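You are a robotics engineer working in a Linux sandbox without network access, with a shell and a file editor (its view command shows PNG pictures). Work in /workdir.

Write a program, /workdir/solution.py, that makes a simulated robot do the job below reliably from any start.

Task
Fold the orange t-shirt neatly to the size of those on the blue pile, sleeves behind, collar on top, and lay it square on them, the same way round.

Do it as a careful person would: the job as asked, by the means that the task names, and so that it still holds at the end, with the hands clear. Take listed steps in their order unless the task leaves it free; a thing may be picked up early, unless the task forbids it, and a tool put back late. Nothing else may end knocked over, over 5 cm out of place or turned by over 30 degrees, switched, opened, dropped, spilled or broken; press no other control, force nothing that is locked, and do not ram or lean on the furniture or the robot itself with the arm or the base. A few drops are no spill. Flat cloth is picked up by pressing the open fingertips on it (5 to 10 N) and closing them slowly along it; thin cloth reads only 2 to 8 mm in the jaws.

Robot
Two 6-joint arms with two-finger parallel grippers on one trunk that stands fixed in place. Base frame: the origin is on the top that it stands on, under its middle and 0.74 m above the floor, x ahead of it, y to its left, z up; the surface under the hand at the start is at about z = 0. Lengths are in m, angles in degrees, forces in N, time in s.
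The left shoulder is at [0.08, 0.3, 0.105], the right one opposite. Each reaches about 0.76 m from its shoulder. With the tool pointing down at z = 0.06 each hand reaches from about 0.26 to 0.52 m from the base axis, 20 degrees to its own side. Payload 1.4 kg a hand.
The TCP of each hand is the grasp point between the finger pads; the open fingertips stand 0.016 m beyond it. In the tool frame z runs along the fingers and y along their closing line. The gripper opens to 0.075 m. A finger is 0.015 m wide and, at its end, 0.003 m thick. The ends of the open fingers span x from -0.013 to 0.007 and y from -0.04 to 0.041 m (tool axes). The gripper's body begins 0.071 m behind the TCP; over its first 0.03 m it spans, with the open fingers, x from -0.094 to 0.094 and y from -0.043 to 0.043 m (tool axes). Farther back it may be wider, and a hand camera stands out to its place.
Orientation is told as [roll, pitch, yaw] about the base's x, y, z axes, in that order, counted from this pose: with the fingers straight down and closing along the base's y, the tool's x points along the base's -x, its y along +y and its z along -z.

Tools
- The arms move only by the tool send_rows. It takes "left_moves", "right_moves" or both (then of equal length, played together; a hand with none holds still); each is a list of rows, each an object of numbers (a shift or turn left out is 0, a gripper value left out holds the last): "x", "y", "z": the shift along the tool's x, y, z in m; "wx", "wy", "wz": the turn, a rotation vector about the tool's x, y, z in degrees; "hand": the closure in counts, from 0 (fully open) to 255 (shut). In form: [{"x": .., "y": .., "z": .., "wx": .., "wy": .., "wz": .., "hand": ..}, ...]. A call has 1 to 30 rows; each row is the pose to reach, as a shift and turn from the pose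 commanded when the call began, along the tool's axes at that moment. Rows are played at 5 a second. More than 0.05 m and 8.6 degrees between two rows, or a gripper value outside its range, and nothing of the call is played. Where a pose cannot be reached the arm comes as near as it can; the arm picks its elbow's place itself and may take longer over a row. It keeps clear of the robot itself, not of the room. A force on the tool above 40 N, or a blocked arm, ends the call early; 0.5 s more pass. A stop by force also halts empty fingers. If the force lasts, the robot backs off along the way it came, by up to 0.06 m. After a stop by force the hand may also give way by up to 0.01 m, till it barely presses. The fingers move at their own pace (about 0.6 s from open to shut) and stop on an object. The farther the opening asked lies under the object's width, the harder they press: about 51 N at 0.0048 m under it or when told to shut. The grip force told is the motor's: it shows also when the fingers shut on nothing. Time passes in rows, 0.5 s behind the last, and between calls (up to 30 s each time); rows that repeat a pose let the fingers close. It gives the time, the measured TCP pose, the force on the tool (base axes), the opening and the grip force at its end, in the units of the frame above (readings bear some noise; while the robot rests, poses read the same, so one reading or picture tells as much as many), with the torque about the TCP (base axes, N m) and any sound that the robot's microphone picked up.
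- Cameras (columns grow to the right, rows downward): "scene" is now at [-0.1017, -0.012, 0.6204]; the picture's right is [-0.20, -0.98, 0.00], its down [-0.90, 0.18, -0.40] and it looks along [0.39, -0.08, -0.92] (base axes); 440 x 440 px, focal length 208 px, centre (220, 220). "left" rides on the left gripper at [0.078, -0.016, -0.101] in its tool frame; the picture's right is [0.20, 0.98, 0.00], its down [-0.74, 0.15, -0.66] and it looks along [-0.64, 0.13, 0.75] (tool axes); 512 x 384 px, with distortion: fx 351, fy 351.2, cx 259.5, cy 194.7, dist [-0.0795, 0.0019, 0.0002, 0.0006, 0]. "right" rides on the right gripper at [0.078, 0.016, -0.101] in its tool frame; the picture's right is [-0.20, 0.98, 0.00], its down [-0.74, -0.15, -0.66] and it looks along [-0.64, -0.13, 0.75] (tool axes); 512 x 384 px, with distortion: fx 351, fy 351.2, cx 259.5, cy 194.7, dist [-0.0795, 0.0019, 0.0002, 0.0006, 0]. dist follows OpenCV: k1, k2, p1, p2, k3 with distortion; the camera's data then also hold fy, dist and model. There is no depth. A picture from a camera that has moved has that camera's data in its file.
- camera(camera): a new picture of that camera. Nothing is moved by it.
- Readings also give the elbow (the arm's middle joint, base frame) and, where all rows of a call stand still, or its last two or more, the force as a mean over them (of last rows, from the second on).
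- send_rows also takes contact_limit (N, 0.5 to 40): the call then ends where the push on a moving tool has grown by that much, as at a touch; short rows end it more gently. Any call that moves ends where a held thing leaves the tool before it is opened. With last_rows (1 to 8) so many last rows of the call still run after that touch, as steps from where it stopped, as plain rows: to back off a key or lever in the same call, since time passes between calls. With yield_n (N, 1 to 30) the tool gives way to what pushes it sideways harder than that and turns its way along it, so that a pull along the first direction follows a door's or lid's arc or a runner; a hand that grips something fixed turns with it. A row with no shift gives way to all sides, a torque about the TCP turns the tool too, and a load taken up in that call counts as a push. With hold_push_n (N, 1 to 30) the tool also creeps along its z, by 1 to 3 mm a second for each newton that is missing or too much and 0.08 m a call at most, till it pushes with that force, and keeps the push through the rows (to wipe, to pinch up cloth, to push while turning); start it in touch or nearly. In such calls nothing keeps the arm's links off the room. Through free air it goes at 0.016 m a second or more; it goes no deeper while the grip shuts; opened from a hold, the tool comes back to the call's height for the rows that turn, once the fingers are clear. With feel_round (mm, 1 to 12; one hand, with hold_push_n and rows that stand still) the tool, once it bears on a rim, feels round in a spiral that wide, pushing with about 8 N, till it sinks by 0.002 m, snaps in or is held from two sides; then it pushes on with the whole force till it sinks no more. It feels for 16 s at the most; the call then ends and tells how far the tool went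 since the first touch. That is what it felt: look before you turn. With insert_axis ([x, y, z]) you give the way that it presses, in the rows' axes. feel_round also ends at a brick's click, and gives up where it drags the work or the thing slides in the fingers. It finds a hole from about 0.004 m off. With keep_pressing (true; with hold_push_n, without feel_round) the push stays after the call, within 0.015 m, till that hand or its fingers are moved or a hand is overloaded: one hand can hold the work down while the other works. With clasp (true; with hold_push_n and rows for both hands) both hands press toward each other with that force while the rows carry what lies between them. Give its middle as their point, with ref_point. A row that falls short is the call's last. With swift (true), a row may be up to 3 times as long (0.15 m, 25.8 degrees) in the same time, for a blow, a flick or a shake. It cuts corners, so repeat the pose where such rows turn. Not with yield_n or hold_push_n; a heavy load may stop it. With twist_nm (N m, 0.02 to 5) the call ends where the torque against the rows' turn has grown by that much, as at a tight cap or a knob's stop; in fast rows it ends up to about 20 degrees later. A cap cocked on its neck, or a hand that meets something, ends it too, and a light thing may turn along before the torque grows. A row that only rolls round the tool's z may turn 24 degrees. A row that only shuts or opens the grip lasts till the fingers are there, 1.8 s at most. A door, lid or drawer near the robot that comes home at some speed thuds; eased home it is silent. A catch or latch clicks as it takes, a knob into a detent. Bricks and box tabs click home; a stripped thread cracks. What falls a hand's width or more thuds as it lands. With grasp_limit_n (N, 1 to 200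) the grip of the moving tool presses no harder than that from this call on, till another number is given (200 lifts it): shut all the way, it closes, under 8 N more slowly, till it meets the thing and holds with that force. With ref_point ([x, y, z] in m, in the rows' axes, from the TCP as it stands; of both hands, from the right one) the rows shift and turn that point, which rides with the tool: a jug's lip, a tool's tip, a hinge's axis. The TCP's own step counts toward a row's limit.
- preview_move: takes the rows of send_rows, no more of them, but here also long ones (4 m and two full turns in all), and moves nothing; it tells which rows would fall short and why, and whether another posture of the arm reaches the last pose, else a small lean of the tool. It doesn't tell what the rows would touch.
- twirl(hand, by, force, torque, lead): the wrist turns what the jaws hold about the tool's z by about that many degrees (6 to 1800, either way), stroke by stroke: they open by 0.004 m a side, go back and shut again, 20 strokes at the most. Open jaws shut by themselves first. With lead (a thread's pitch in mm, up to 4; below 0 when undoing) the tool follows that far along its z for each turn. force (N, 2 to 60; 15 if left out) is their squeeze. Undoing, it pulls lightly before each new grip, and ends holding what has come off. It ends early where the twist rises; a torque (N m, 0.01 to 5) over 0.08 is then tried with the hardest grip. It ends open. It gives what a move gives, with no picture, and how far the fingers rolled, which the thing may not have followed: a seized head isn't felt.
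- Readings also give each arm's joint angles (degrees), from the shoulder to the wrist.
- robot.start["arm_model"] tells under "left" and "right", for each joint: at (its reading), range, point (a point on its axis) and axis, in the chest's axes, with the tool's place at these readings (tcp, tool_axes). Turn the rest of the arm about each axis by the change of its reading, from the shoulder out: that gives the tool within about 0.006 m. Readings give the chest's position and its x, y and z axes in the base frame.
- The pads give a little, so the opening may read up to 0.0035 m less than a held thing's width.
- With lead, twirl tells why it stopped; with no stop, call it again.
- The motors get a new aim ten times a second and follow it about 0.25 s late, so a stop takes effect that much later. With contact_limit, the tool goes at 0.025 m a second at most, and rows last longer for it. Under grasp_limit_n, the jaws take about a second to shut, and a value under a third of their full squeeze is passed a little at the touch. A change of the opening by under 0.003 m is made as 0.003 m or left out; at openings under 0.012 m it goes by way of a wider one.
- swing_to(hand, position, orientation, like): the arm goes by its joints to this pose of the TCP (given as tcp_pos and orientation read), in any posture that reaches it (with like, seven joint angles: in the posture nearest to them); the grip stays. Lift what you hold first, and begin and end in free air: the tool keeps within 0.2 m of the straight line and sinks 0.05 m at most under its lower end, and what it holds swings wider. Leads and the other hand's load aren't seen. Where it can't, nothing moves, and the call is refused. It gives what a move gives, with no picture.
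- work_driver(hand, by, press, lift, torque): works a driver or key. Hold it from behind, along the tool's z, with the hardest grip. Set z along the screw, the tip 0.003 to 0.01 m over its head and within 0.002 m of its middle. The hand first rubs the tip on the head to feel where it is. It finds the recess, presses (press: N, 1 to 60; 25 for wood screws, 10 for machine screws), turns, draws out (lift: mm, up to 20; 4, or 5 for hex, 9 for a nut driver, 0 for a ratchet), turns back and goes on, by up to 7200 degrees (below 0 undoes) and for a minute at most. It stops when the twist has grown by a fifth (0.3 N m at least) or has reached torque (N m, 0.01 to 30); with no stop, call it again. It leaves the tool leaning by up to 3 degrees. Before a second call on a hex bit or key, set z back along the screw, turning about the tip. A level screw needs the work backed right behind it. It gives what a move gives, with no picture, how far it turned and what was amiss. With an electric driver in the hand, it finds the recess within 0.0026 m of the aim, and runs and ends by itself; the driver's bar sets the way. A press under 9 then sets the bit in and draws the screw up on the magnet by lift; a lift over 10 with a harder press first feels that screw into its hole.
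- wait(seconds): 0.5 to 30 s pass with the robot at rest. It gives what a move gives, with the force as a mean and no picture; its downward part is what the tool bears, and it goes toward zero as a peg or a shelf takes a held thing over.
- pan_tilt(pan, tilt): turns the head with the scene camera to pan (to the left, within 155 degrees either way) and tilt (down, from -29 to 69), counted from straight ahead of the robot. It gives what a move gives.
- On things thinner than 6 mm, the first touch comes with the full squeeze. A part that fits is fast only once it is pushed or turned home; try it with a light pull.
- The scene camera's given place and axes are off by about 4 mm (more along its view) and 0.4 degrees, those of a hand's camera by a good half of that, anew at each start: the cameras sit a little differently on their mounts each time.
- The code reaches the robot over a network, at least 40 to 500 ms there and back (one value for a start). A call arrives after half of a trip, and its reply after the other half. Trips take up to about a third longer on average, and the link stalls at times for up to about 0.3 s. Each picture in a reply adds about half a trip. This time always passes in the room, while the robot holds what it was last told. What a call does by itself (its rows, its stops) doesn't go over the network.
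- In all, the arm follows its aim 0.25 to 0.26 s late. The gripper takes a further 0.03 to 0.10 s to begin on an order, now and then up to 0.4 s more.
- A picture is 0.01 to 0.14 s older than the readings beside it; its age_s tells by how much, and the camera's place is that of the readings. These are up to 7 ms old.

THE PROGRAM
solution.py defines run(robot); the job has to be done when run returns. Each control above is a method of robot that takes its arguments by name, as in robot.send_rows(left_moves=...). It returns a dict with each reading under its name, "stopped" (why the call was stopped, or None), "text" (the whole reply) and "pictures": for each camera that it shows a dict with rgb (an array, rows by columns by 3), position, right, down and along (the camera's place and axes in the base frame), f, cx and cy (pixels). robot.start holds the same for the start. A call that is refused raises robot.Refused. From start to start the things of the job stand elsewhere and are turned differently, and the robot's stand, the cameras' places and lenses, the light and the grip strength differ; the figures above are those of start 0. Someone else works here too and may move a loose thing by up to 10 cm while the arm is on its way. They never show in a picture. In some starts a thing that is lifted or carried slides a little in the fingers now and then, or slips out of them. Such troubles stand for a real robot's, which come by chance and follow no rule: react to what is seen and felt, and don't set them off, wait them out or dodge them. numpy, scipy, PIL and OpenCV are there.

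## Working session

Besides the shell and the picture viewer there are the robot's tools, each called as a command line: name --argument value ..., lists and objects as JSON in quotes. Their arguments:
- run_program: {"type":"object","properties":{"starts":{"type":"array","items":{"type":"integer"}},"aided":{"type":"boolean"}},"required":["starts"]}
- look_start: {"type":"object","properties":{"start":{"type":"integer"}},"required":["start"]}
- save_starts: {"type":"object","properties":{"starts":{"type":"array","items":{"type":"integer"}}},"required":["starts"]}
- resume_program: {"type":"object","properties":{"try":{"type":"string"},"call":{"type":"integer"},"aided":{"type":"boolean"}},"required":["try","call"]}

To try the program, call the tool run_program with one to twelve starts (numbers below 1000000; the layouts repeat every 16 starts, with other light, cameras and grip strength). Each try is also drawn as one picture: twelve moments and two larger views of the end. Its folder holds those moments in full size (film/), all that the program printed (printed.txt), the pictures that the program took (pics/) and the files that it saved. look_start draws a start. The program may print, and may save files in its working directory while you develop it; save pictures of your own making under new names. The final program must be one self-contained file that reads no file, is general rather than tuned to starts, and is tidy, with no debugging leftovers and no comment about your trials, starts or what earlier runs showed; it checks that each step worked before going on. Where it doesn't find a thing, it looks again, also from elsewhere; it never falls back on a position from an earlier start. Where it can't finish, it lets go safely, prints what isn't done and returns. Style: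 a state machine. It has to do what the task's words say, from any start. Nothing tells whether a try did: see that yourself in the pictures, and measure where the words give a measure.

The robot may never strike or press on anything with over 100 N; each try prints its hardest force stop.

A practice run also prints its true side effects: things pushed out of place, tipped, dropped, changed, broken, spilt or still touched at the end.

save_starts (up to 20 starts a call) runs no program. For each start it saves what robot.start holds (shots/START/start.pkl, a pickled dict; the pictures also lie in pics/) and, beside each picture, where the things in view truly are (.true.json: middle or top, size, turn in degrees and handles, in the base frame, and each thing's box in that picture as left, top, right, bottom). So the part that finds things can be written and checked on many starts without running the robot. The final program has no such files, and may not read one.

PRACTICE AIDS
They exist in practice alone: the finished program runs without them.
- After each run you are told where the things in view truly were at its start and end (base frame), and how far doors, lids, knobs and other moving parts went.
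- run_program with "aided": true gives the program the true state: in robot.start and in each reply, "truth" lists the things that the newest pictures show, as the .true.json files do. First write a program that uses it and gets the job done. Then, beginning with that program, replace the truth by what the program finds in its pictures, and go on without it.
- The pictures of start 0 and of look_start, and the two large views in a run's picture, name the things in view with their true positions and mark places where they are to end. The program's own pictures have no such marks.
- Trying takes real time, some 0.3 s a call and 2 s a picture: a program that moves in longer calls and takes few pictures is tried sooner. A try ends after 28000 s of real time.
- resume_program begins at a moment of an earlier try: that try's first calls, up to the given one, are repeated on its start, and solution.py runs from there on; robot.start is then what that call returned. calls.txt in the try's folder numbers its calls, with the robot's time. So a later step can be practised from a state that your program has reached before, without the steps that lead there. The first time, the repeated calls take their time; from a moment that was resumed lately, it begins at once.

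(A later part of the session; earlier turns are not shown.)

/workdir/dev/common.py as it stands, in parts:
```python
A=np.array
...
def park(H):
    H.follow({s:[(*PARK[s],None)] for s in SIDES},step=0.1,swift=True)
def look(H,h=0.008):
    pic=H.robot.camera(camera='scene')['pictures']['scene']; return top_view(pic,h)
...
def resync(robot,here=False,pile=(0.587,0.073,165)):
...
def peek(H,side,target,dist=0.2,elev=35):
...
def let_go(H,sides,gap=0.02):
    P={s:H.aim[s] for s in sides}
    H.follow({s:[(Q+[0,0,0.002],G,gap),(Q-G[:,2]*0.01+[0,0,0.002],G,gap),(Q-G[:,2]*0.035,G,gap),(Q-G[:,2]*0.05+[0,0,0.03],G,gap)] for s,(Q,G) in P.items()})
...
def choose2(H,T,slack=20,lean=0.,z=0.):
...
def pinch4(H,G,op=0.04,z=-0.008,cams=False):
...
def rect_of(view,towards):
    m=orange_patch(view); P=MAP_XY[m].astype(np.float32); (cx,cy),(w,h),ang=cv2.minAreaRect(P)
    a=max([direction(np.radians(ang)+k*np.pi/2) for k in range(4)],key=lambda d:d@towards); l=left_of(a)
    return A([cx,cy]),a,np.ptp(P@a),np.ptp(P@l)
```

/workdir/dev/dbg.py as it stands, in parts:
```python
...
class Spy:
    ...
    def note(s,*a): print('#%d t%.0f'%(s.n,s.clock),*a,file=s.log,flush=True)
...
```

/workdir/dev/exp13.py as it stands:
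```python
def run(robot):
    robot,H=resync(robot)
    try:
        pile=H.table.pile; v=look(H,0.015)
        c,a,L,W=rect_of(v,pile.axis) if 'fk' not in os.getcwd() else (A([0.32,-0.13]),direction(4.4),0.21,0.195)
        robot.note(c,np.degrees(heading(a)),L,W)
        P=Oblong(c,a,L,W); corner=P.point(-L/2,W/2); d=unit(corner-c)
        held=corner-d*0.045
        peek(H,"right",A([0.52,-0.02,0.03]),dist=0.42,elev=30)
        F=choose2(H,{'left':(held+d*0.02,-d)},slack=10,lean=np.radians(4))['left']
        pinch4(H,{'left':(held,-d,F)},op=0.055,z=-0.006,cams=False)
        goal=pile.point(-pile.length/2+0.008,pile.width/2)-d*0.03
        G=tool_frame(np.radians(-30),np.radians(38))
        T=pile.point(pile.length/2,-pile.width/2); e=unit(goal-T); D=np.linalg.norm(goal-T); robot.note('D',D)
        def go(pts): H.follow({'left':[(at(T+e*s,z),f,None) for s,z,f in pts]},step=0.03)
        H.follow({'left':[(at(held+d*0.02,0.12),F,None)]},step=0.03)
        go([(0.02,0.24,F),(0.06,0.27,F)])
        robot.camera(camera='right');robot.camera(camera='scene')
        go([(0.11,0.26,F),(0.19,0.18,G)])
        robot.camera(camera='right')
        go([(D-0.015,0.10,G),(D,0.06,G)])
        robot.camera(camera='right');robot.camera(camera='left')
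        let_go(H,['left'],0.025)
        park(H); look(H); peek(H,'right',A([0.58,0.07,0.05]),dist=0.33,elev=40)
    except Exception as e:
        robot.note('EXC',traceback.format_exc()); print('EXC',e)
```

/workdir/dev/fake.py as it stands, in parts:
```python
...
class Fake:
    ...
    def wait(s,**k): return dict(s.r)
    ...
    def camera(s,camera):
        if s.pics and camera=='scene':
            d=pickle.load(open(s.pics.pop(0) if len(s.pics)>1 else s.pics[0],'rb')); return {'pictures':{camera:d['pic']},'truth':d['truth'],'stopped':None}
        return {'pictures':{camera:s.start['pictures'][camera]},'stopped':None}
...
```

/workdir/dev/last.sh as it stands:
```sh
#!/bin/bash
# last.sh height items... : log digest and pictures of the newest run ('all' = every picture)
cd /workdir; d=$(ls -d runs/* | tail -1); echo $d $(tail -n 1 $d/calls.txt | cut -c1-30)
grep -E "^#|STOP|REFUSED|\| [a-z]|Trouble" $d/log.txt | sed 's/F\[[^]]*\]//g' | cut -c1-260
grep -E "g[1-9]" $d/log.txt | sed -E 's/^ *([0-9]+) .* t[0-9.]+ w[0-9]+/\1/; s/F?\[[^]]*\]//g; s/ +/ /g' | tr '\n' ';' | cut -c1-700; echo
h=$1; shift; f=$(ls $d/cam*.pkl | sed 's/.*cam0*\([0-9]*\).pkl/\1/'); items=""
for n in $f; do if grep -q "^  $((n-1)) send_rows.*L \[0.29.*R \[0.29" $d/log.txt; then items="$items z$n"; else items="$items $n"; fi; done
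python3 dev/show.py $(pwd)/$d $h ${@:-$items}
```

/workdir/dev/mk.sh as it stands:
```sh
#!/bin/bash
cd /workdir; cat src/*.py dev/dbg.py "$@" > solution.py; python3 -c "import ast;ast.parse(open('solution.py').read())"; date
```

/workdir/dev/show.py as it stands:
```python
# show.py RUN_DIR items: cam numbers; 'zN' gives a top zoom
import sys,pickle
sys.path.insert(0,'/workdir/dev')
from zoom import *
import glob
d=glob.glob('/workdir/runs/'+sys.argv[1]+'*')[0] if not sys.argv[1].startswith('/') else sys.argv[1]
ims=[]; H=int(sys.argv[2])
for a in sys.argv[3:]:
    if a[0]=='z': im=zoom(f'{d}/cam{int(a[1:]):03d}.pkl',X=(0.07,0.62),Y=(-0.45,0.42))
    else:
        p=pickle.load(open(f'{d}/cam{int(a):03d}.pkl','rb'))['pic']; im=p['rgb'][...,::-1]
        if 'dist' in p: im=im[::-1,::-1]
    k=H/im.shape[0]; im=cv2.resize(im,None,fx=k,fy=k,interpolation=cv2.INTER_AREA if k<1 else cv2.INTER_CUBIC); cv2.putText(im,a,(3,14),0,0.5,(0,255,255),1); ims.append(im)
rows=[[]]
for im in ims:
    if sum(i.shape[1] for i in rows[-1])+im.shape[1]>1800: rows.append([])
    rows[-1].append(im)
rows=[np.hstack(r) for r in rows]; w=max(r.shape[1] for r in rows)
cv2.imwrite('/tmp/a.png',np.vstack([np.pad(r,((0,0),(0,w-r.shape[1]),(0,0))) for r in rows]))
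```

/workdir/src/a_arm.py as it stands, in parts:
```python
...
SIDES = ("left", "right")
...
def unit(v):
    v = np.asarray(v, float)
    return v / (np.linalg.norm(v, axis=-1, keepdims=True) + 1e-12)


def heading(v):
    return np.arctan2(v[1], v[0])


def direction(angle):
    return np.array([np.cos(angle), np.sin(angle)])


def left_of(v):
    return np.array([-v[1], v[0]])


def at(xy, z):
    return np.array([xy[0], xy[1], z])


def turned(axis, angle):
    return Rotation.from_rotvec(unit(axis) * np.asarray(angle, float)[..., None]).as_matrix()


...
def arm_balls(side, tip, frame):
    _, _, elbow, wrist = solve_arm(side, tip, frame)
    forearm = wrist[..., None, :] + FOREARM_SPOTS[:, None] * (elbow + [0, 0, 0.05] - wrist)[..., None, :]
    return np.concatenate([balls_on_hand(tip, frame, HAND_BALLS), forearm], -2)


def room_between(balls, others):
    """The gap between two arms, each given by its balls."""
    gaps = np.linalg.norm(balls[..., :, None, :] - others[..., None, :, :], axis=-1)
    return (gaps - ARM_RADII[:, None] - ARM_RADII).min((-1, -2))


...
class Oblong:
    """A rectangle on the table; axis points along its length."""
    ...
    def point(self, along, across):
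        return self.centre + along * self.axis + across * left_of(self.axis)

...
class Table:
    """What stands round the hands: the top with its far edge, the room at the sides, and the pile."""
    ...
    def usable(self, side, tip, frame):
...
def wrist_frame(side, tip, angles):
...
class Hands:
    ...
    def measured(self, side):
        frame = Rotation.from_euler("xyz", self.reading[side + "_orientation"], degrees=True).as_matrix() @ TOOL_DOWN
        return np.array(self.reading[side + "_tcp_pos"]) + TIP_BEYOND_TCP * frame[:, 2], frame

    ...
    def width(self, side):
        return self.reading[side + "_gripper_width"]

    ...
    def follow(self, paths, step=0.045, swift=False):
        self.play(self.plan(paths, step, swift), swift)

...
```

View /tmp/a.png

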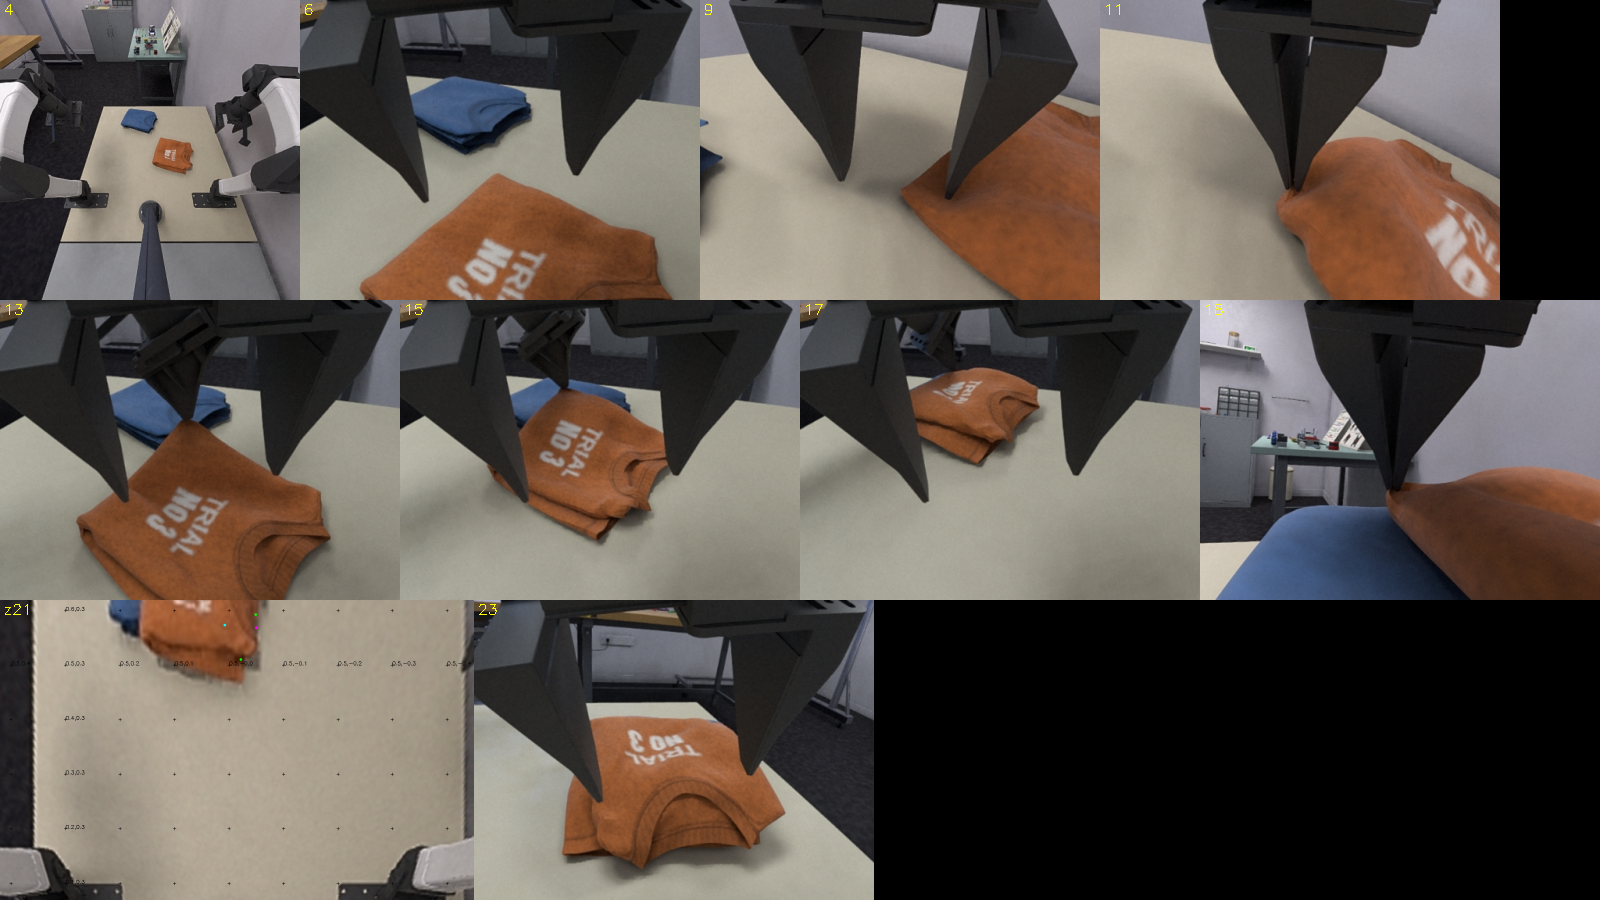

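```bash
cd /workdir; sed -i 's/lean=np.radians(4)/lean=np.radians(20)/; s/op=0.055,z=-0.006,cams=False/op=0.055,z=-0.008,cams=True/; s/d\*0.045$/d*0.042/' dev/exp13.py; sed -i 's/^python3 dev\/show.py/rm -f \/tmp\/a.png; python3 dev\/show.py/' dev/last.sh; dev/mk.sh dev/common.py dev/exp13.py; python3 dev/fake.py 11; cat /tmp/fk_start11/log.txt | grep -E "^#|Trouble" | cut -c1-200
```

```text
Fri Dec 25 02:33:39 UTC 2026
11 clock 20
#4 t0 [ 0.32 -0.13] -107.89857014243778 0.21 0.195
#6 t1 choose {'left': 'yaw-50 tilt20 lean-20'} room 0.071
#8 t4 touch {'left': ([0.4324, -0.0671, 0.0013], -0.3)}
#11 t7 held {'left': 0.003}
#11 t7 D 0.2609352344665715
```

resume_program --try "039_start11" --call 147 --aided true

```text
start 11: the program ran to its end; ended at 234 s after 25 calls; force stops 0; side effects: none; picture: runs/042_start11/film.png
truly, at the start (base frame, m): orange t-shirt middle [0.16, 0.06, 0.028], its own corners (two of the hem, then the upper outer ends) [[0.184, 0.121, 0.002], [0.094, 0.101, 0.002], [0.064, 0.074, 0.001], [0.246, 0.096, 0.001]], the middle of its top edge [0.13, -0.037, 0.002], 21% lying open; folded blue t-shirt middle [0.587, 0.073, 0.031], turned 165.0 degrees; folded blue t-shirt middle [0.587, 0.064, 0.01], turned 162.0 degrees
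truly, at the end (base frame, m): orange t-shirt middle [0.568, 0.067, 0.054], its own corners (two of the hem, then the upper outer ends) [[0.572, -0.022, 0.048], [0.485, 0.0, 0.047], [0.602, 0.032, 0.059], [0.563, 0.037, 0.046]], the middle of its top edge [0.54, -0.026, 0.048], 27% lying open; folded blue t-shirt middle [0.587, 0.073, 0.031], turned 165.0 degrees; folded blue t-shirt middle [0.587, 0.064, 0.01], turned 162.0 degrees
```

```bash
cd /workdir; dev/last.sh 300 9 11 14 15 17 19 20 23 25
```

```text
runs/042_start11 172 233.8 s camera
#4 t213 [ 0.31406569 -0.13590701] -103.44861602783206 0.21561651238612495 0.21371364367236612
#6 t215 choose {'left': 'yaw-58 tilt23 lean-20'} room 0.077
#8 t218 touch {'left': ([0.4285, -0.0629, 0.0138], 4.3)}
#11 t221 held {'left': 0.0021}
#11 t221 D 0.26083143315791624
10 L w0.0021 g55 n=10;12 L w0.0021 g56 n=4;13 L w0.0021 g55 n=8;16 L w0.0019 g55 n=7;18 L w0.0019 g55 n=6;
```

View /tmp/a.png

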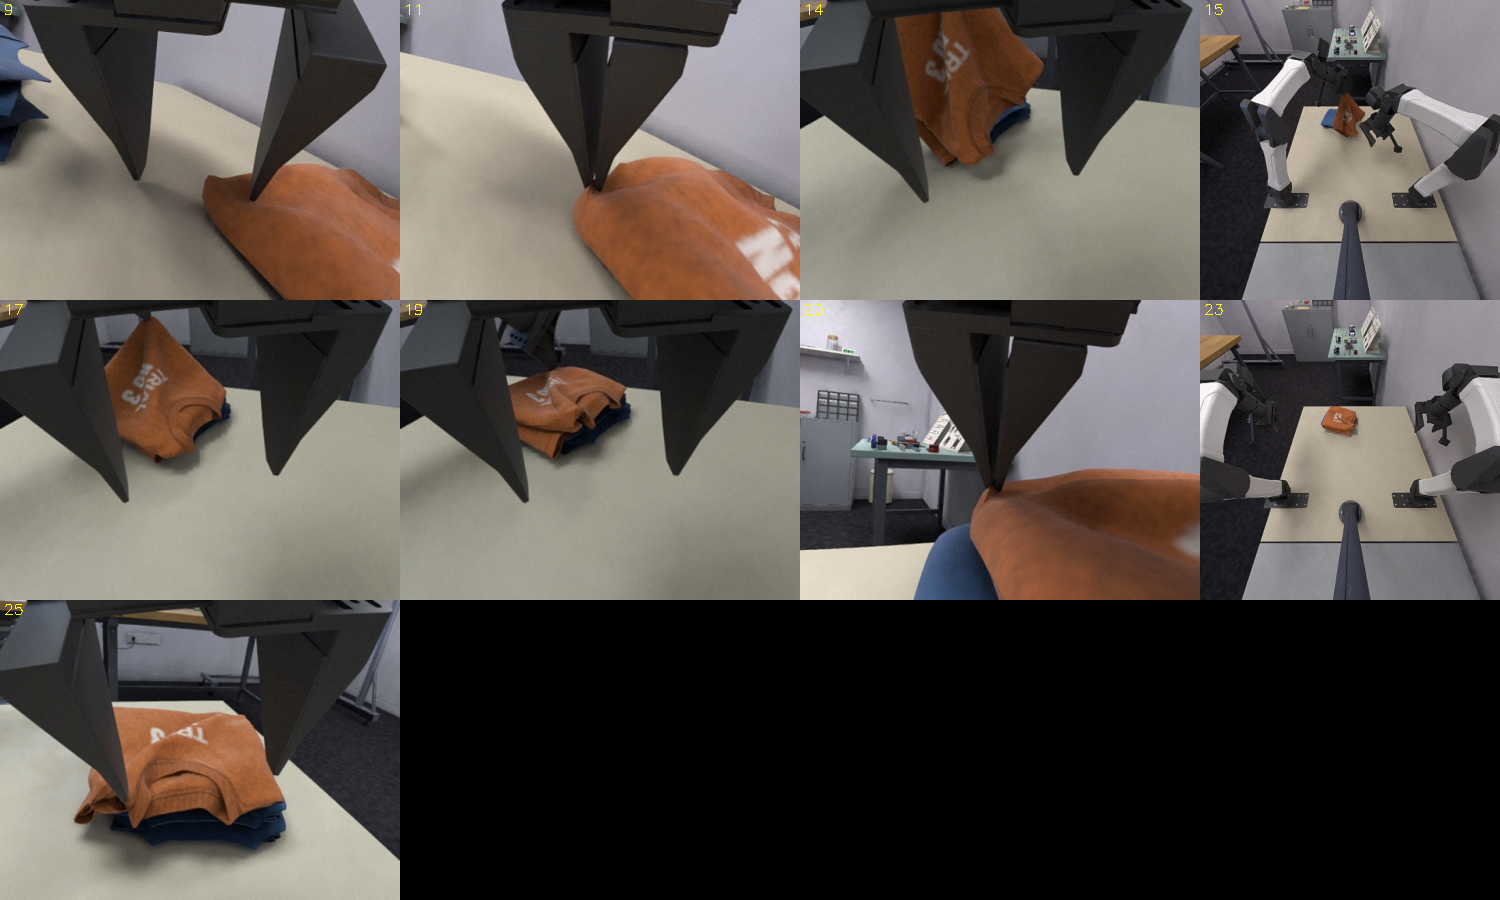

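```bash
cd /workdir; ls runs/042_start11 runs/042_start11/film; python3 - <<'E'
import pickle,cv2,numpy as np
print(pickle.load(open('runs/042_start11/cam025.pkl','rb'))['truth'])
im=cv2.imread('runs/042_start11/film.png'); print(im.shape)
E
```

```text
runs/042_start11:
calls.txt
cam004.pkl
cam006.pkl
cam009.pkl
cam011.pkl
cam014.pkl
cam015.pkl
cam017.pkl
cam019.pkl
cam020.pkl
cam023.pkl
cam025.pkl
film
film.png
log.txt
pics
printed.txt
solution.py

runs/042_start11/film:
00_210s.png
01_211s.png
02_211s.png
03_213s.png
04_213s.png
05_225s.png
06_225s.png
07_225s.png
08_225s.png
09_232s.png
10_232s.png
11_234s.png
[{'name': 'orange t-shirt', 'centre': [0.568, 0.067, 0.054], 'corners': [[0.494, 0.175, 0.064], [0.446, 0.009, 0.016], [0.639, -0.037, 0.048], [0.686, 0.139, 0.062]], 'top_z': 0.08, 'own_corners': [[0.572, -0.022, 0.048], [0.485, 0.0, 0.047], [0.602, 0.032, 0.059], [0.563, 0.037, 0.046]], 'lies_open': 0.27, 'neck': [0.54, -0.026, 0.048]}, {'name': 'folded blue t-shirt', 'centre': [0.587, 0.073, 0.031], 'size': [0.189, 0.229, 0.021], 'yaw': 165.0, 'tilt': 0, 'foot_top_z': [0.021, 0.042]}, {'name': 'folded blue t-shirt', 'centre': [0.587, 0.064, 0.01], 'size': [0.189, 0.229, 0.021], 'yaw': 162.0, 'tilt': 0, 'foot_top_z': [-0.002, 0.022]}]
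(1000, 1280, 3)
```

View /workdir/runs/042_start11/film.png

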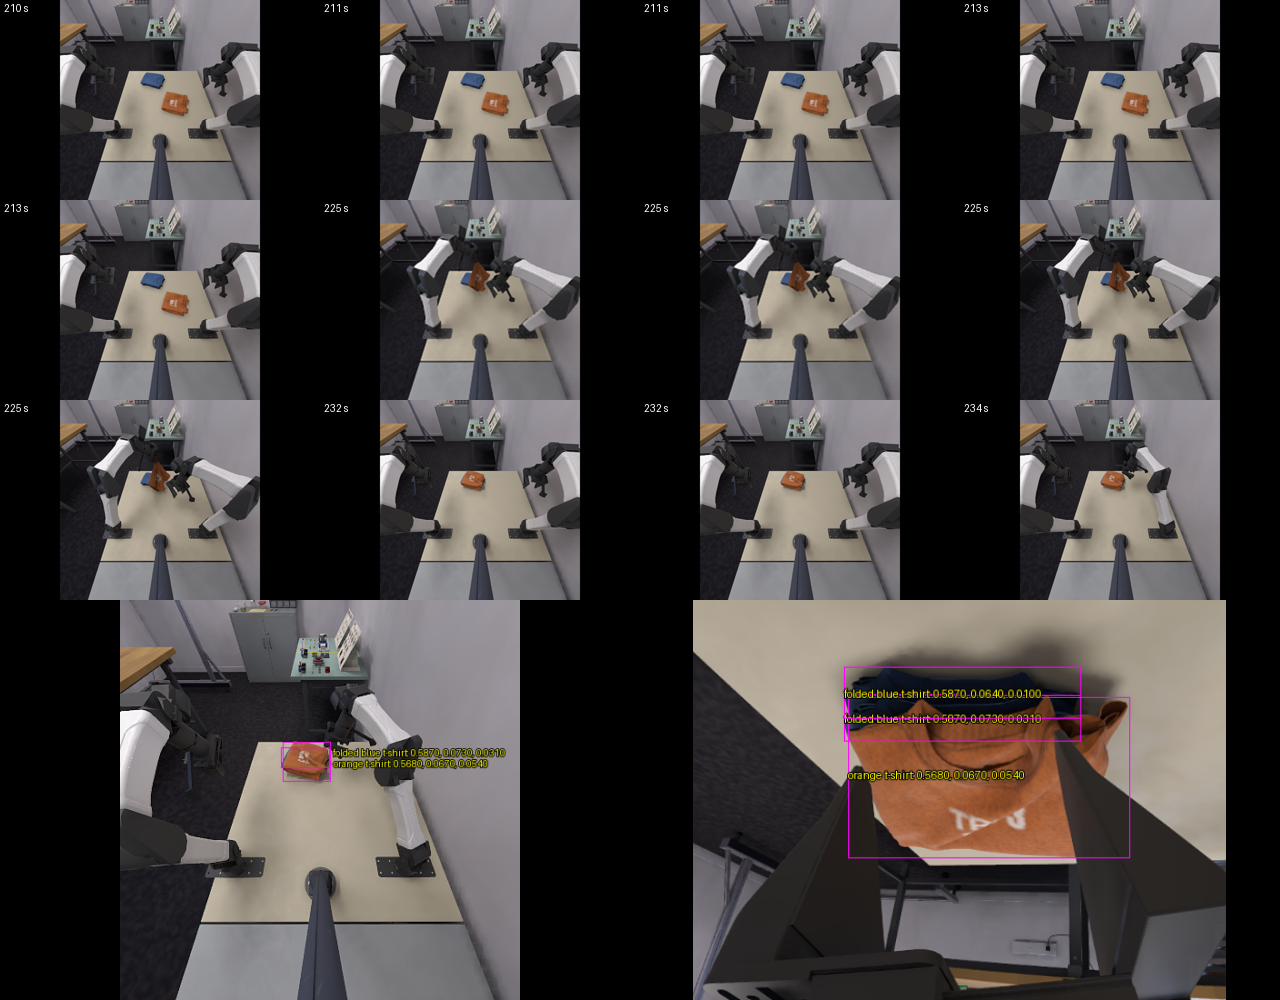

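```bash
cd /workdir; cat > dev/exp14.py <<'E'
HOLD=(-1,0)
def run(robot):
    robot,H=resync(robot)
    try:
        pile=H.table.pile; v=look(H,0.015)
        c,a,L,W=rect_of(v,pile.axis) if 'fk' not in os.getcwd() else (A([0.32,-0.13]),direction(4.4),0.21,0.195)
        robot.note(c,np.degrees(heading(a)),L,W)
        P=Oblong(c,a,L,W); corner=P.point(HOLD[0]*L/2,HOLD[1]*W/2); d=unit(corner-c)
        held=corner-d*0.04
        peek(H,"right",A([0.52,-0.02,0.03]),dist=0.44,elev=30)
        F=choose2(H,{'left':(held+d*0.02,-d)},slack=10,lean=np.radians(20))['left']
        pinch4(H,{'left':(held,-d,F)},op=0.055,z=-0.014,cams=True)
        end=pile.point(HOLD[0]*pile.length/2,HOLD[1]*pile.width/2); e=unit(end-pile.centre)
        T=2*pile.centre-end; D=np.linalg.norm(end-T)-0.02; robot.note('D',D)
        G=turned([0,0,1],heading(e)-heading(d))@F
        def go(pts): H.follow({'left':[(at(T+e*s,z),G,None) for s,z in pts]},step=0.03)
        H.follow({'left':[(at(held+d*0.0,0.12),F,None),(at(held-d*0.03,D+0.07),F,None)]},step=0.03)
        go([(-0.02,D+0.075)]); robot.wait(seconds=1.0)
        robot.camera(camera='right')
        go([(0.0,D+0.055),(0.05,D+0.03),(0.5*D+0.02,0.5*D+0.075)])
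        robot.camera(camera='right')
        go([(D-0.015,0.095),(D,0.06)])
        robot.camera(camera='left')
        let_go(H,['left'],0.025)
        park(H); look(H); peek(H,'right',A([0.58,0.07,0.05]),dist=0.33,elev=40); park(H); peek(H,'left',A([0.58,0.07,0.05]),dist=0.33,elev=50)
    except Exception as e:
        robot.note('EXC',traceback.format_exc()); print('EXC',e)
E
dev/mk.sh dev/common.py dev/exp14.py; python3 dev/fake.py 11; cat /tmp/fk_start11/log.txt | grep -E "^#|Trouble" | cut -c1-200
```

```text
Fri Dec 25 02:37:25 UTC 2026
EXC the arms would come too near each other
11 clock 7
#4 t0 [ 0.32 -0.13] -107.89857014243778 0.21 0.195
#6 t1 choose {'left': 'yaw-18 tilt0 lean-20'} room 0.065
#8 t4 touch {'left': ([0.3484, -0.042, -0.0046], -0.3)}
#11 t7 held {'left': 0.003}
#11 t7 D 0.208999999999771
#11 t7 EXC Traceback (most recent call last):
    raise Trouble("the arms would come too near each other")
<run_path>.Trouble: the arms would come too near each other
```

resume_program --try "039_start11" --call 147 --aided true

```text
start 11: the program ran to its end; ended at 221 s after 11 calls; force stops 0; side effects: trial tee is still touched; picture: runs/043_start11/film.png
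truly, at the start (base frame, m): orange t-shirt middle [0.16, 0.06, 0.028], its own corners (two of the hem, then the upper outer ends) [[0.184, 0.121, 0.002], [0.094, 0.101, 0.002], [0.064, 0.074, 0.001], [0.246, 0.096, 0.001]], the middle of its top edge [0.13, -0.037, 0.002], 21% lying open; folded blue t-shirt middle [0.587, 0.073, 0.031], turned 165.0 degrees; folded blue t-shirt middle [0.587, 0.064, 0.01], turned 162.0 degrees
truly, at the end (base frame, m): orange t-shirt middle [0.312, -0.139, 0.012], its own corners (two of the hem, then the upper outer ends) [[0.321, -0.243, 0.011], [0.234, -0.203, 0.006], [0.365, -0.162, 0.014], [0.31, -0.18, 0.004]], the middle of its top edge [0.285, -0.238, 0.008], 27% lying open; folded blue t-shirt middle [0.587, 0.073, 0.031], turned 165.0 degrees; folded blue t-shirt middle [0.587, 0.064, 0.01], turned 162.0 degrees
EXC the arms would come too near each other
```

```bash
cd /workdir; cat > dev/tr.py <<'E'
import sys,pickle,glob,numpy as np
d=sorted(glob.glob('/workdir/runs/*'))[-1]; f=sorted(glob.glob(d+'/cam*.pkl'))[-1]
T=pickle.load(open(f,'rb'))['truth']; o=[t for t in T if 'orange' in t['name']][0]; b=max([t for t in T if 'blue' in t['name']] or [dict(centre=[0.587,0.073,0],yaw=165)],key=lambda t:t['centre'][2])
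a=np.radians(b['yaw']+90); R=np.array([[np.cos(a),np.sin(a)],[-np.sin(a),np.cos(a)]]); loc=lambda p:(1000*R@(np.array(p[:2])-b['centre'][:2])).round().astype(int).tolist()
print('pile frame (along collar, left) mm: corners',[loc(p) for p in o['corners']],'neck',loc(o['neck']),'own',[loc(p) for p in o['own_corners']],'top',o['top_z'],'pile',b['centre'],b['yaw'])
E
dev/last.sh 300 $(ls $(ls -d runs/* | tail -1)/cam*.pkl | sed 's/.*cam0*\([0-9]*\).pkl/\1/' | tail -n +3); python3 dev/tr.py
```

```text
runs/043_start11 158 220.5 s camera
#4 t213 [ 0.31406569 -0.13590701] -103.44861602783206 0.21561651238612495 0.21371364367236612
#6 t215 choose {'left': 'yaw-13 tilt0 lean-20'} room 0.057
#8 t218 touch {'left': ([0.3362, -0.0443, 0.0121], 8.1)}
#11 t220 held {'left': 0.0036}
#11 t220 D 0.208999999999771
#11 t220 EXC Traceback (most recent call last):
    raise Trouble("the arms would come too near each other")
<run_path>.Trouble: the arms would come too near each other
10 L w0.0036 g55 n=10;

pile frame (along collar, left) mm: corners [[180, -298], [362, -319], [363, -111], [183, -125]] neck [379, -211] own [[374, -175], [358, -270], [284, -154], [316, -202]] top 0.036 pile [0.587, 0.073, 0.031] 165.0
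```

View /tmp/a.png

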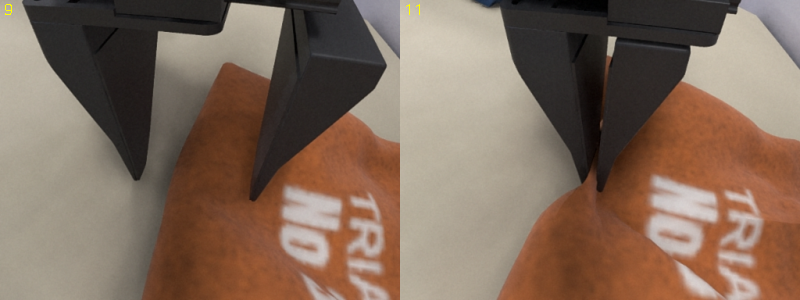

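```bash
cd /workdir; sed -i '/peek(H,"right",A(\[0.52/d; s/robot.camera(camera=.right.)/robot.camera(camera="scene")/; s/cams=True/cams=False/' dev/exp14.py; dev/mk.sh dev/common.py dev/exp14.py; python3 dev/fake.py 11; cat /tmp/fk_start11/log.txt | grep -E "^#|Trouble" | cut -c1-200
```

```text
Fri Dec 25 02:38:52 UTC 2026
11 clock 23
#4 t0 [ 0.32 -0.13] -107.89857014243778 0.21 0.195
#4 t0 choose {'left': 'yaw-18 tilt0 lean-20'} room 0.247
#6 t3 touch {'left': ([0.3484, -0.042, -0.0046], -0.3)}
#7 t6 held {'left': 0.003}
#7 t6 D 0.208999999999771
```

resume_program --try "039_start11" --call 147 --aided true

```text
start 11: the program ran to its end; ended at 218 s after 7 calls; force stops 1, the hardest at 40 N; side effects: trial tee is still touched; picture: runs/044_start11/film.png
truly, at the start (base frame, m): orange t-shirt middle [0.16, 0.06, 0.028], its own corners (two of the hem, then the upper outer ends) [[0.184, 0.121, 0.002], [0.094, 0.101, 0.002], [0.064, 0.074, 0.001], [0.246, 0.096, 0.001]], the middle of its top edge [0.13, -0.037, 0.002], 21% lying open; folded blue t-shirt middle [0.587, 0.073, 0.031], turned 165.0 degrees; folded blue t-shirt middle [0.587, 0.064, 0.01], turned 162.0 degrees
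truly, at the end (base frame, m): orange t-shirt middle [0.315, -0.126, 0.012], its own corners (two of the hem, then the upper outer ends) [[0.324, -0.232, 0.011], [0.238, -0.193, 0.006], [0.368, -0.15, 0.014], [0.313, -0.168, 0.004]], the middle of its top edge [0.288, -0.227, 0.008], 28% lying open; folded blue t-shirt middle [0.587, 0.073, 0.031], turned 165.0 degrees; folded blue t-shirt middle [0.587, 0.064, 0.01], turned 162.0 degrees
EXC a move ended early: stopped in row 4 (left hand): the force on the tool passed its limit at 40 N (the readings are from after the stop); the commanded pose is now the measured one
```

```bash
cd /workdir; dev/last.sh 300 $(ls $(ls -d runs/* | tail -1)/cam*.pkl | sed 's/.*cam0*\([0-9]*\).pkl/\1/' | tail -n +2); python3 dev/tr.py
```

```text
runs/044_start11 154 217.8 s send_rows
#4 t213 [ 0.31406569 -0.13590701] -103.44861602783206 0.21561651238612495 0.21371364367236612
#4 t213 choose {'left': 'yaw-13 tilt0 lean-20'} room 0.246
#6 t216 touch {'left': ([0.3354, -0.0427, 0.0122], 8.1)}
  7 send_rows t217.8 w13 L [0.3363, -0.0391, 0.0227]  w0.0166 g0 n=10 STOP stopped in row 4 (left hand): the force on the tool passed its limit at 40 N (the readings are from after the stop); the commanded pose is now the measured one | stops so far: 1, the ha
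#7 t218 EXC Traceback (most recent call last):
    raise Trouble(f"a move ended early: {self.reading['stopped'] or 'out of reach'}")
<run_path>.Trouble: a move ended early: stopped in row 4 (left hand): the force on the tool passed its limit at 40 N (the readings are from after the stop); the commanded pose is now the measured one

pile frame (along collar, left) mm: corners [[170, -304], [352, -318], [354, -112], [173, -118]] neck [367, -211] own [[363, -175], [347, -268], [274, -153], [305, -202]] top 0.037 pile [0.587, 0.073, 0.031] 165.0
```

View /tmp/a.png

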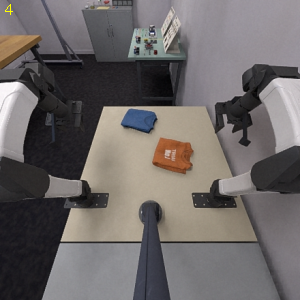

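```bash
cd /workdir; cat >> dev/common.py <<'E'
def pinch5(H,G,op=0.05,z=-0.005,cams=False):
    "G: side->(inner finger xy, inward dir, frame); the inner finger stays where it lands"
    def P(s,o,zz): p,n,F=G[s]; y=F[:,1]*np.sign(F[:2,1]@n); return at(p,zz)-y*o/2
    H.follow({s:[(P(s,op,z+0.09),G[s][2],op)] for s in G},step=0.1,swift=True)
    H.follow({s:[(P(s,op,zz),G[s][2],None) for zz in (z+0.05,z+0.018,z,z)] for s in G})
    H.robot.note('touch',{s:(H.measured(s)[0].round(4).tolist(),H.reading[s+'_ft_force'][2]) for s in G})
    if cams:
        for s in G: H.robot.camera(camera=s)
    os_=[o for o in np.arange(op-0.009,0.004,-0.009)]+[0.]
    H.follow({s:[(P(s,o,z),None,o) for o in os_]+[(P(s,0.,z+dz),None,0.) for dz in (0.0015,0.003,0.01,0.025)] for s in G})
    if cams:
        for s in G: H.robot.camera(camera=s)
    H.robot.note('held',{s:H.width(s) for s in G})
E
sed -i 's/lean=np.radians(20)/lean=np.radians(12)/; s/pinch4(H,\(.*\),op=0.055,z=-0.014/pinch5(H,\1,op=0.055,z=-0.004/' dev/exp14.py; dev/mk.sh dev/common.py dev/exp14.py; python3 dev/fake.py 11; cat /tmp/fk_start11/log.txt | grep -E "^#|Trouble" | cut -c1-200
```

```text
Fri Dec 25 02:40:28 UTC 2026
11 clock 23
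#4 t0 [ 0.32 -0.13] -107.89857014243778 0.21 0.195
#4 t0 choose {'left': 'yaw-18 tilt0 lean-12'} room 0.222
#6 t3 touch {'left': ([0.3482, -0.0425, -0.0097], -0.3)}
#7 t6 held {'left': 0.003}
#7 t6 D 0.208999999999771
```

resume_program --try "039_start11" --call 147 --aided true

```text
start 11: the program ran to its end; ended at 238 s after 23 calls; force stops 0; side effects: none; picture: runs/045_start11/film.png
truly, at the start (base frame, m): orange t-shirt middle [0.16, 0.06, 0.028], its own corners (two of the hem, then the upper outer ends) [[0.184, 0.121, 0.002], [0.094, 0.101, 0.002], [0.064, 0.074, 0.001], [0.246, 0.096, 0.001]], the middle of its top edge [0.13, -0.037, 0.002], 21% lying open; folded blue t-shirt middle [0.587, 0.073, 0.031], turned 165.0 degrees; folded blue t-shirt middle [0.587, 0.064, 0.01], turned 162.0 degrees
truly, at the end (base frame, m): orange t-shirt middle [0.589, 0.083, 0.063], its own corners (two of the hem, then the upper outer ends) [[0.552, 0.013, 0.043], [0.517, -0.016, 0.047], [0.631, 0.044, 0.043], [0.604, 0.064, 0.043]], the middle of its top edge [0.628, -0.018, 0.052], 21% lying open; folded blue t-shirt middle [0.587, 0.073, 0.031], turned 165.0 degrees; folded blue t-shirt middle [0.587, 0.064, 0.01], turned 162.0 degrees
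```

```bash
cd /workdir; dev/last.sh 300 $(ls $(ls -d runs/* | tail -1)/cam*.pkl | sed 's/.*cam0*\([0-9]*\).pkl/\1/' | tail -n +2); python3 dev/tr.py
```

```text
runs/045_start11 170 237.5 s camera
#4 t213 [ 0.31406569 -0.13590701] -103.44861602783206 0.21561651238612495 0.21371364367236612
#4 t213 choose {'left': 'yaw-13 tilt0 lean-12'} room 0.220
#6 t216 touch {'left': ([0.3345, -0.0443, 0.008], 9.1)}
#7 t219 held {'left': 0.0038}
#7 t219 D 0.208999999999771
7 L w0.0038 g35 n=10;8 L w0.0038 g34 n=10;9 L w0.0038 g34 n=8;12 L w0.0038 g34 n=8;14 L w0.0038 g34 n=6;

pile frame (along collar, left) mm: corners [[-57, -88], [104, -54], [38, 94], [-117, 23]] neck [77, 63] own [[67, -18], [104, -45], [17, 50], [4, 19]] top 0.103 pile [0.587, 0.073, 0.031] 165.0
```

View /tmp/a.png

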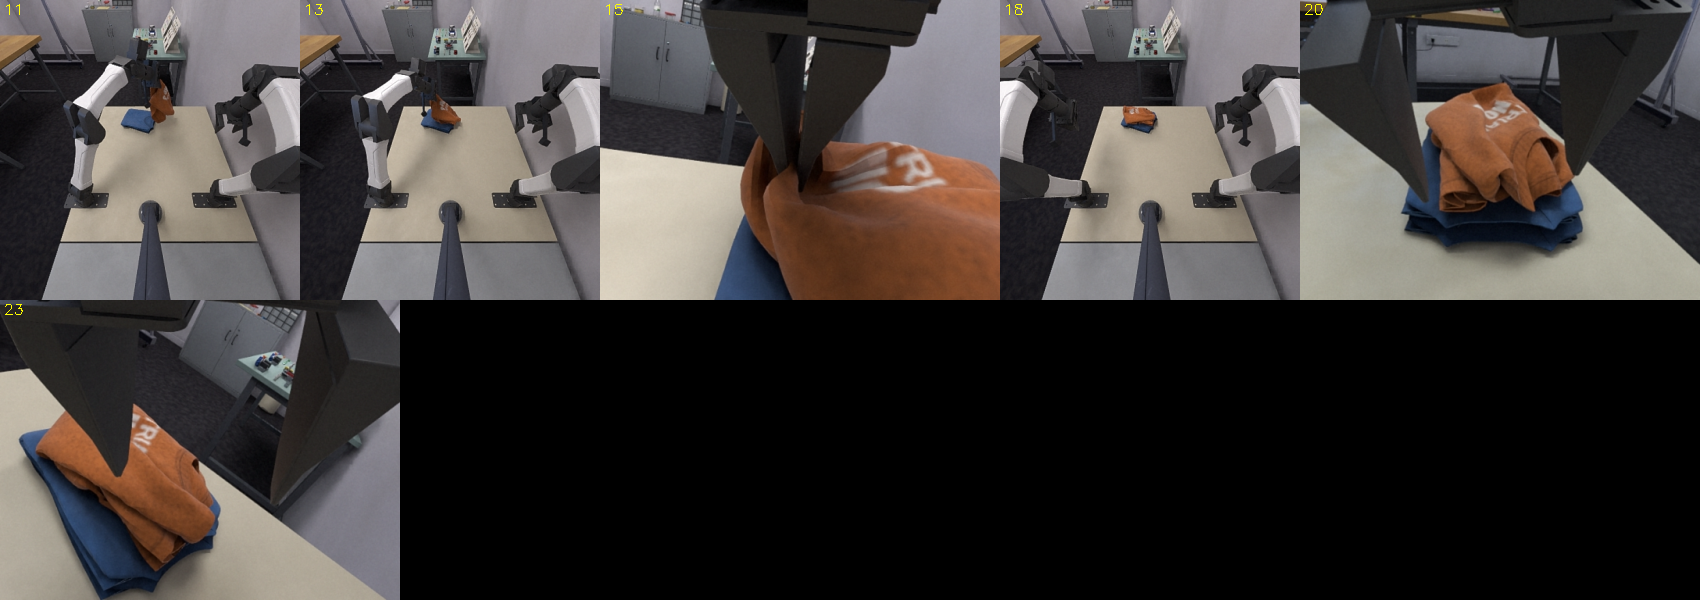

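```bash
cd /workdir; cat > dev/feas.py <<'E'
exec(open('/workdir/src/a_arm.py').read())
P={0:(.266,.238,-60),1:(.404,-.183,81),2:(.365,-.209,78),3:(.352,-.151,81),4:(.247,.321,-88),5:(.315,-.233,67),6:(.347,-.284,66),7:(.353,-.303,95),8:(.226,-.108,109),9:(.326,-.16,81),10:(.309,-.168,87),11:(.587,.073,165),12:(.261,.311,-95),13:(.277,-.289,109),14:(.263,.251,-84),15:(.286,-.184,89)}
ANG=np.radians(np.stack(np.meshgrid(np.arange(-150,11,10),np.arange(-75,76,15),np.arange(-105,106,15)),-1).reshape(-1,3))
def ok(T,s,tip):
    tips=np.broadcast_to(tip,ANG.shape); return T.usable(s,tips,wrist_frame(s,tips,ANG)).sum()>=3
if __name__=='__main__':
  for k,(x,y,yaw) in P.items():
    T=Table(); T.pile=p=Oblong((x,y),direction(np.radians(yaw+90)),0.229,0.189); T.room={'left':0.5,'right':0.42 if k==11 else 0.5}
    out=[]
    for al in (-1,1):
      for ac in (-1,1):
        end=p.point(al*0.1145,ac*0.0945); t=2*p.centre-end; e=unit(end-t)
        for s in SIDES:
            if not ok(T,s,at(t+e*0.275,0.06)): continue
            # lowest s at which the lay line z=0.05+(0.29-s) is usable all the way on
            last=None
            for ss in np.arange(0.26,0.0,-0.02):
                if not ok(T,s,at(t+e*ss,0.05+0.29-ss)): break
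                last=ss
            out.append('%s(%.2f,%.2f)%s:%s'%('F' if al<0 else 'C',*end,s[0],'-' if last is None else '%.2f'%(0.34-last)))
    print(k,' '.join(out))
E
python3 dev/feas.py
```

```text
0 F(0.21,0.10)l:0.32 F(0.21,0.10)r:0.32 F(0.12,0.26)l:0.32 F(0.12,0.26)r:0.32 C(0.41,0.21)l:0.28 C(0.41,0.21)r:0.32 C(0.32,0.38)l:0.32 C(0.32,0.38)r:0.32
1 F(0.53,-0.11)l:0.32 F(0.53,-0.11)r:0.32 F(0.50,-0.29)l:0.32 F(0.50,-0.29)r:0.32 C(0.31,-0.07)l:0.32 C(0.31,-0.07)r:0.32 C(0.28,-0.26)l:0.32 C(0.28,-0.26)r:0.32
2 F(0.50,-0.14)l:0.32 F(0.50,-0.14)r:0.32 F(0.46,-0.33)l:0.32 F(0.46,-0.33)r:0.32 C(0.27,-0.09)l:0.32 C(0.27,-0.09)r:0.32 C(0.23,-0.28)l:0.32 C(0.23,-0.28)r:0.32
3 F(0.48,-0.08)l:0.32 F(0.48,-0.08)r:0.32 F(0.45,-0.26)l:0.32 F(0.45,-0.26)r:0.32 C(0.25,-0.04)l:0.32 C(0.25,-0.04)r:0.32 C(0.22,-0.23)l:0.32 C(0.22,-0.23)r:0.32
4 F(0.14,0.22)l:0.32 F(0.14,0.22)r:0.30 F(0.13,0.41)l:0.32 F(0.13,0.41)r:0.32 C(0.36,0.23)l:0.30 C(0.36,0.23)r:0.32 C(0.36,0.42)l:0.28
5 F(0.46,-0.19)l:0.32 F(0.46,-0.19)r:0.30 F(0.38,-0.36)l:0.32 F(0.38,-0.36)r:0.32 C(0.25,-0.10)l:0.32 C(0.25,-0.10)r:0.32 C(0.17,-0.28)l:0.32 C(0.17,-0.28)r:0.32
6 F(0.49,-0.24)l:0.32 F(0.49,-0.24)r:0.32 F(0.41,-0.42)r:0.32 C(0.28,-0.15)l:0.30 C(0.28,-0.15)r:0.32 C(0.20,-0.32)l:0.32 C(0.20,-0.32)r:0.32
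7 F(0.46,-0.20)l:0.32 F(0.46,-0.20)r:0.32 F(0.48,-0.39)r:0.32 C(0.23,-0.22)l:0.28 C(0.23,-0.22)r:0.32 C(0.25,-0.41)l:0.32 C(0.25,-0.41)r:0.32
8 F(0.30,0.02)l:0.32 F(0.30,0.02)r:0.30 F(0.37,-0.16)l:0.32 F(0.37,-0.16)r:0.32 C(0.09,-0.06)l:0.32 C(0.09,-0.06)r:0.32 C(0.15,-0.23)l:0.32 C(0.15,-0.23)r:0.32
9 F(0.45,-0.08)l:0.32 F(0.45,-0.08)r:0.32 F(0.42,-0.27)l:0.32 F(0.42,-0.27)r:0.32 C(0.23,-0.05)l:0.32 C(0.23,-0.05)r:0.32 C(0.20,-0.24)l:0.32 C(0.20,-0.24)r:0.32
10 F(0.43,-0.08)l:0.32 F(0.43,-0.08)r:0.32 F(0.42,-0.27)l:0.32 F(0.42,-0.27)r:0.32 C(0.20,-0.07)l:0.32 C(0.20,-0.07)r:0.32 C(0.19,-0.26)l:0.32 C(0.19,-0.26)r:0.32
11 F(0.53,0.21)l:0.32 F(0.53,0.21)r:0.32 F(0.71,0.16)l:0.32 C(0.47,-0.01)l:0.32 C(0.47,-0.01)r:0.30 C(0.65,-0.06)l:0.32 C(0.65,-0.06)r:0.32
12 F(0.14,0.23)l:0.32 F(0.14,0.23)r:0.32 F(0.16,0.42)l:0.32 F(0.16,0.42)r:0.32 C(0.37,0.21)l:0.32 C(0.37,0.21)r:0.32 C(0.38,0.40)l:0.28 C(0.38,0.40)r:0.32
13 F(0.35,-0.16)l:0.32 F(0.35,-0.16)r:0.32 F(0.42,-0.34)l:0.32 F(0.42,-0.34)r:0.30 C(0.14,-0.24)l:0.32 C(0.14,-0.24)r:0.32 C(0.20,-0.42)l:0.32 C(0.20,-0.42)r:0.32
14 F(0.16,0.15)l:0.32 F(0.16,0.15)r:0.32 F(0.14,0.33)l:0.32 F(0.14,0.33)r:0.32 C(0.39,0.17)l:0.28 C(0.39,0.17)r:0.32 C(0.37,0.36)l:0.32 C(0.37,0.36)r:0.32
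15 F(0.40,-0.09)l:0.32 F(0.40,-0.09)r:0.30 F(0.40,-0.28)l:0.32 F(0.40,-0.28)r:0.32 C(0.17,-0.09)l:0.32 C(0.17,-0.09)r:0.32 C(0.17,-0.28)l:0.32 C(0.17,-0.28)r:0.32
```

```bash
cd /workdir; cat > dev/feas2.py <<'E'
exec(open('/workdir/dev/feas.py').read().split("if __name__")[0])
def opts(T,s,tip,maxt):
    tips=np.broadcast_to(tip,ANG.shape); F=wrist_frame(s,tips,ANG); ok=T.usable(s,tips,F)&(-F[:,2,2]>np.cos(np.radians(maxt)))
    i=np.flatnonzero(ok); i=i[::max(1,len(i)//150)]
    return arm_balls(s,tips[i],F[i])
for k,(x,y,yaw) in P.items():
    T=Table(); T.pile=p=Oblong((x,y),direction(np.radians(yaw+90)),0.229,0.189); T.room={'left':0.5,'right':0.42 if k==11 else 0.5}
    out=[]
    for name,e,Lt,w in (('fold',-p.axis,0.215,0.085),('collar',p.axis,0.215,0.075),('sideL',left_of(p.axis),0.185,0.09),('sideR',-left_of(p.axis),0.185,0.09)):
        best=-1
        for sg in (1,-1):
            worst=1
            for s_ in np.linspace(0.04,Lt,5):
                c=p.centre+e*(s_-Lt/2); z=0.06+Lt-s_+(0.02 if s_<Lt else 0)
                B=[opts(T,s,at(c+left_of(e)*w*g*sg,z),65) for s,g in zip(SIDES,(1,-1))]
                worst=min(worst,room_between(B[0][:,None],B[1][None]).max() if len(B[0])*len(B[1]) else -1)
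            best=max(best,worst)
        out.append('%s %.3f'%(name,best) if best>-1 else name+' -')
    print(k,' | '.join(out))
E
python3 dev/feas2.py
```

```text
0 fold -0.004 | collar 0.124 | sideL 0.143 | sideR 0.117
1 fold 0.152 | collar 0.132 | sideL 0.138 | sideR 0.124
2 fold 0.150 | collar 0.131 | sideL 0.140 | sideR 0.121
3 fold 0.152 | collar 0.133 | sideL 0.142 | sideR 0.133
4 fold 0.133 | collar 0.095 | sideL 0.099 | sideR 0.052
5 fold 0.147 | collar 0.130 | sideL 0.140 | sideR 0.126
6 fold 0.139 | collar 0.122 | sideL 0.137 | sideR 0.097
7 fold 0.135 | collar 0.117 | sideL 0.097 | sideR 0.051
8 fold 0.139 | collar 0.129 | sideL 0.142 | sideR 0.131
9 fold 0.151 | collar 0.133 | sideL 0.142 | sideR 0.130
10 fold 0.147 | collar 0.131 | sideL 0.139 | sideR 0.138
11 fold 0.040 | collar 0.025 | sideL 0.156 | sideR 0.155
12 fold 0.133 | collar 0.100 | sideL 0.096 | sideR 0.048
13 fold 0.115 | collar 0.113 | sideL 0.137 | sideR 0.117
14 fold 0.140 | collar 0.108 | sideL 0.133 | sideR 0.081
15 fold 0.140 | collar 0.131 | sideL 0.137 | sideR 0.139
```

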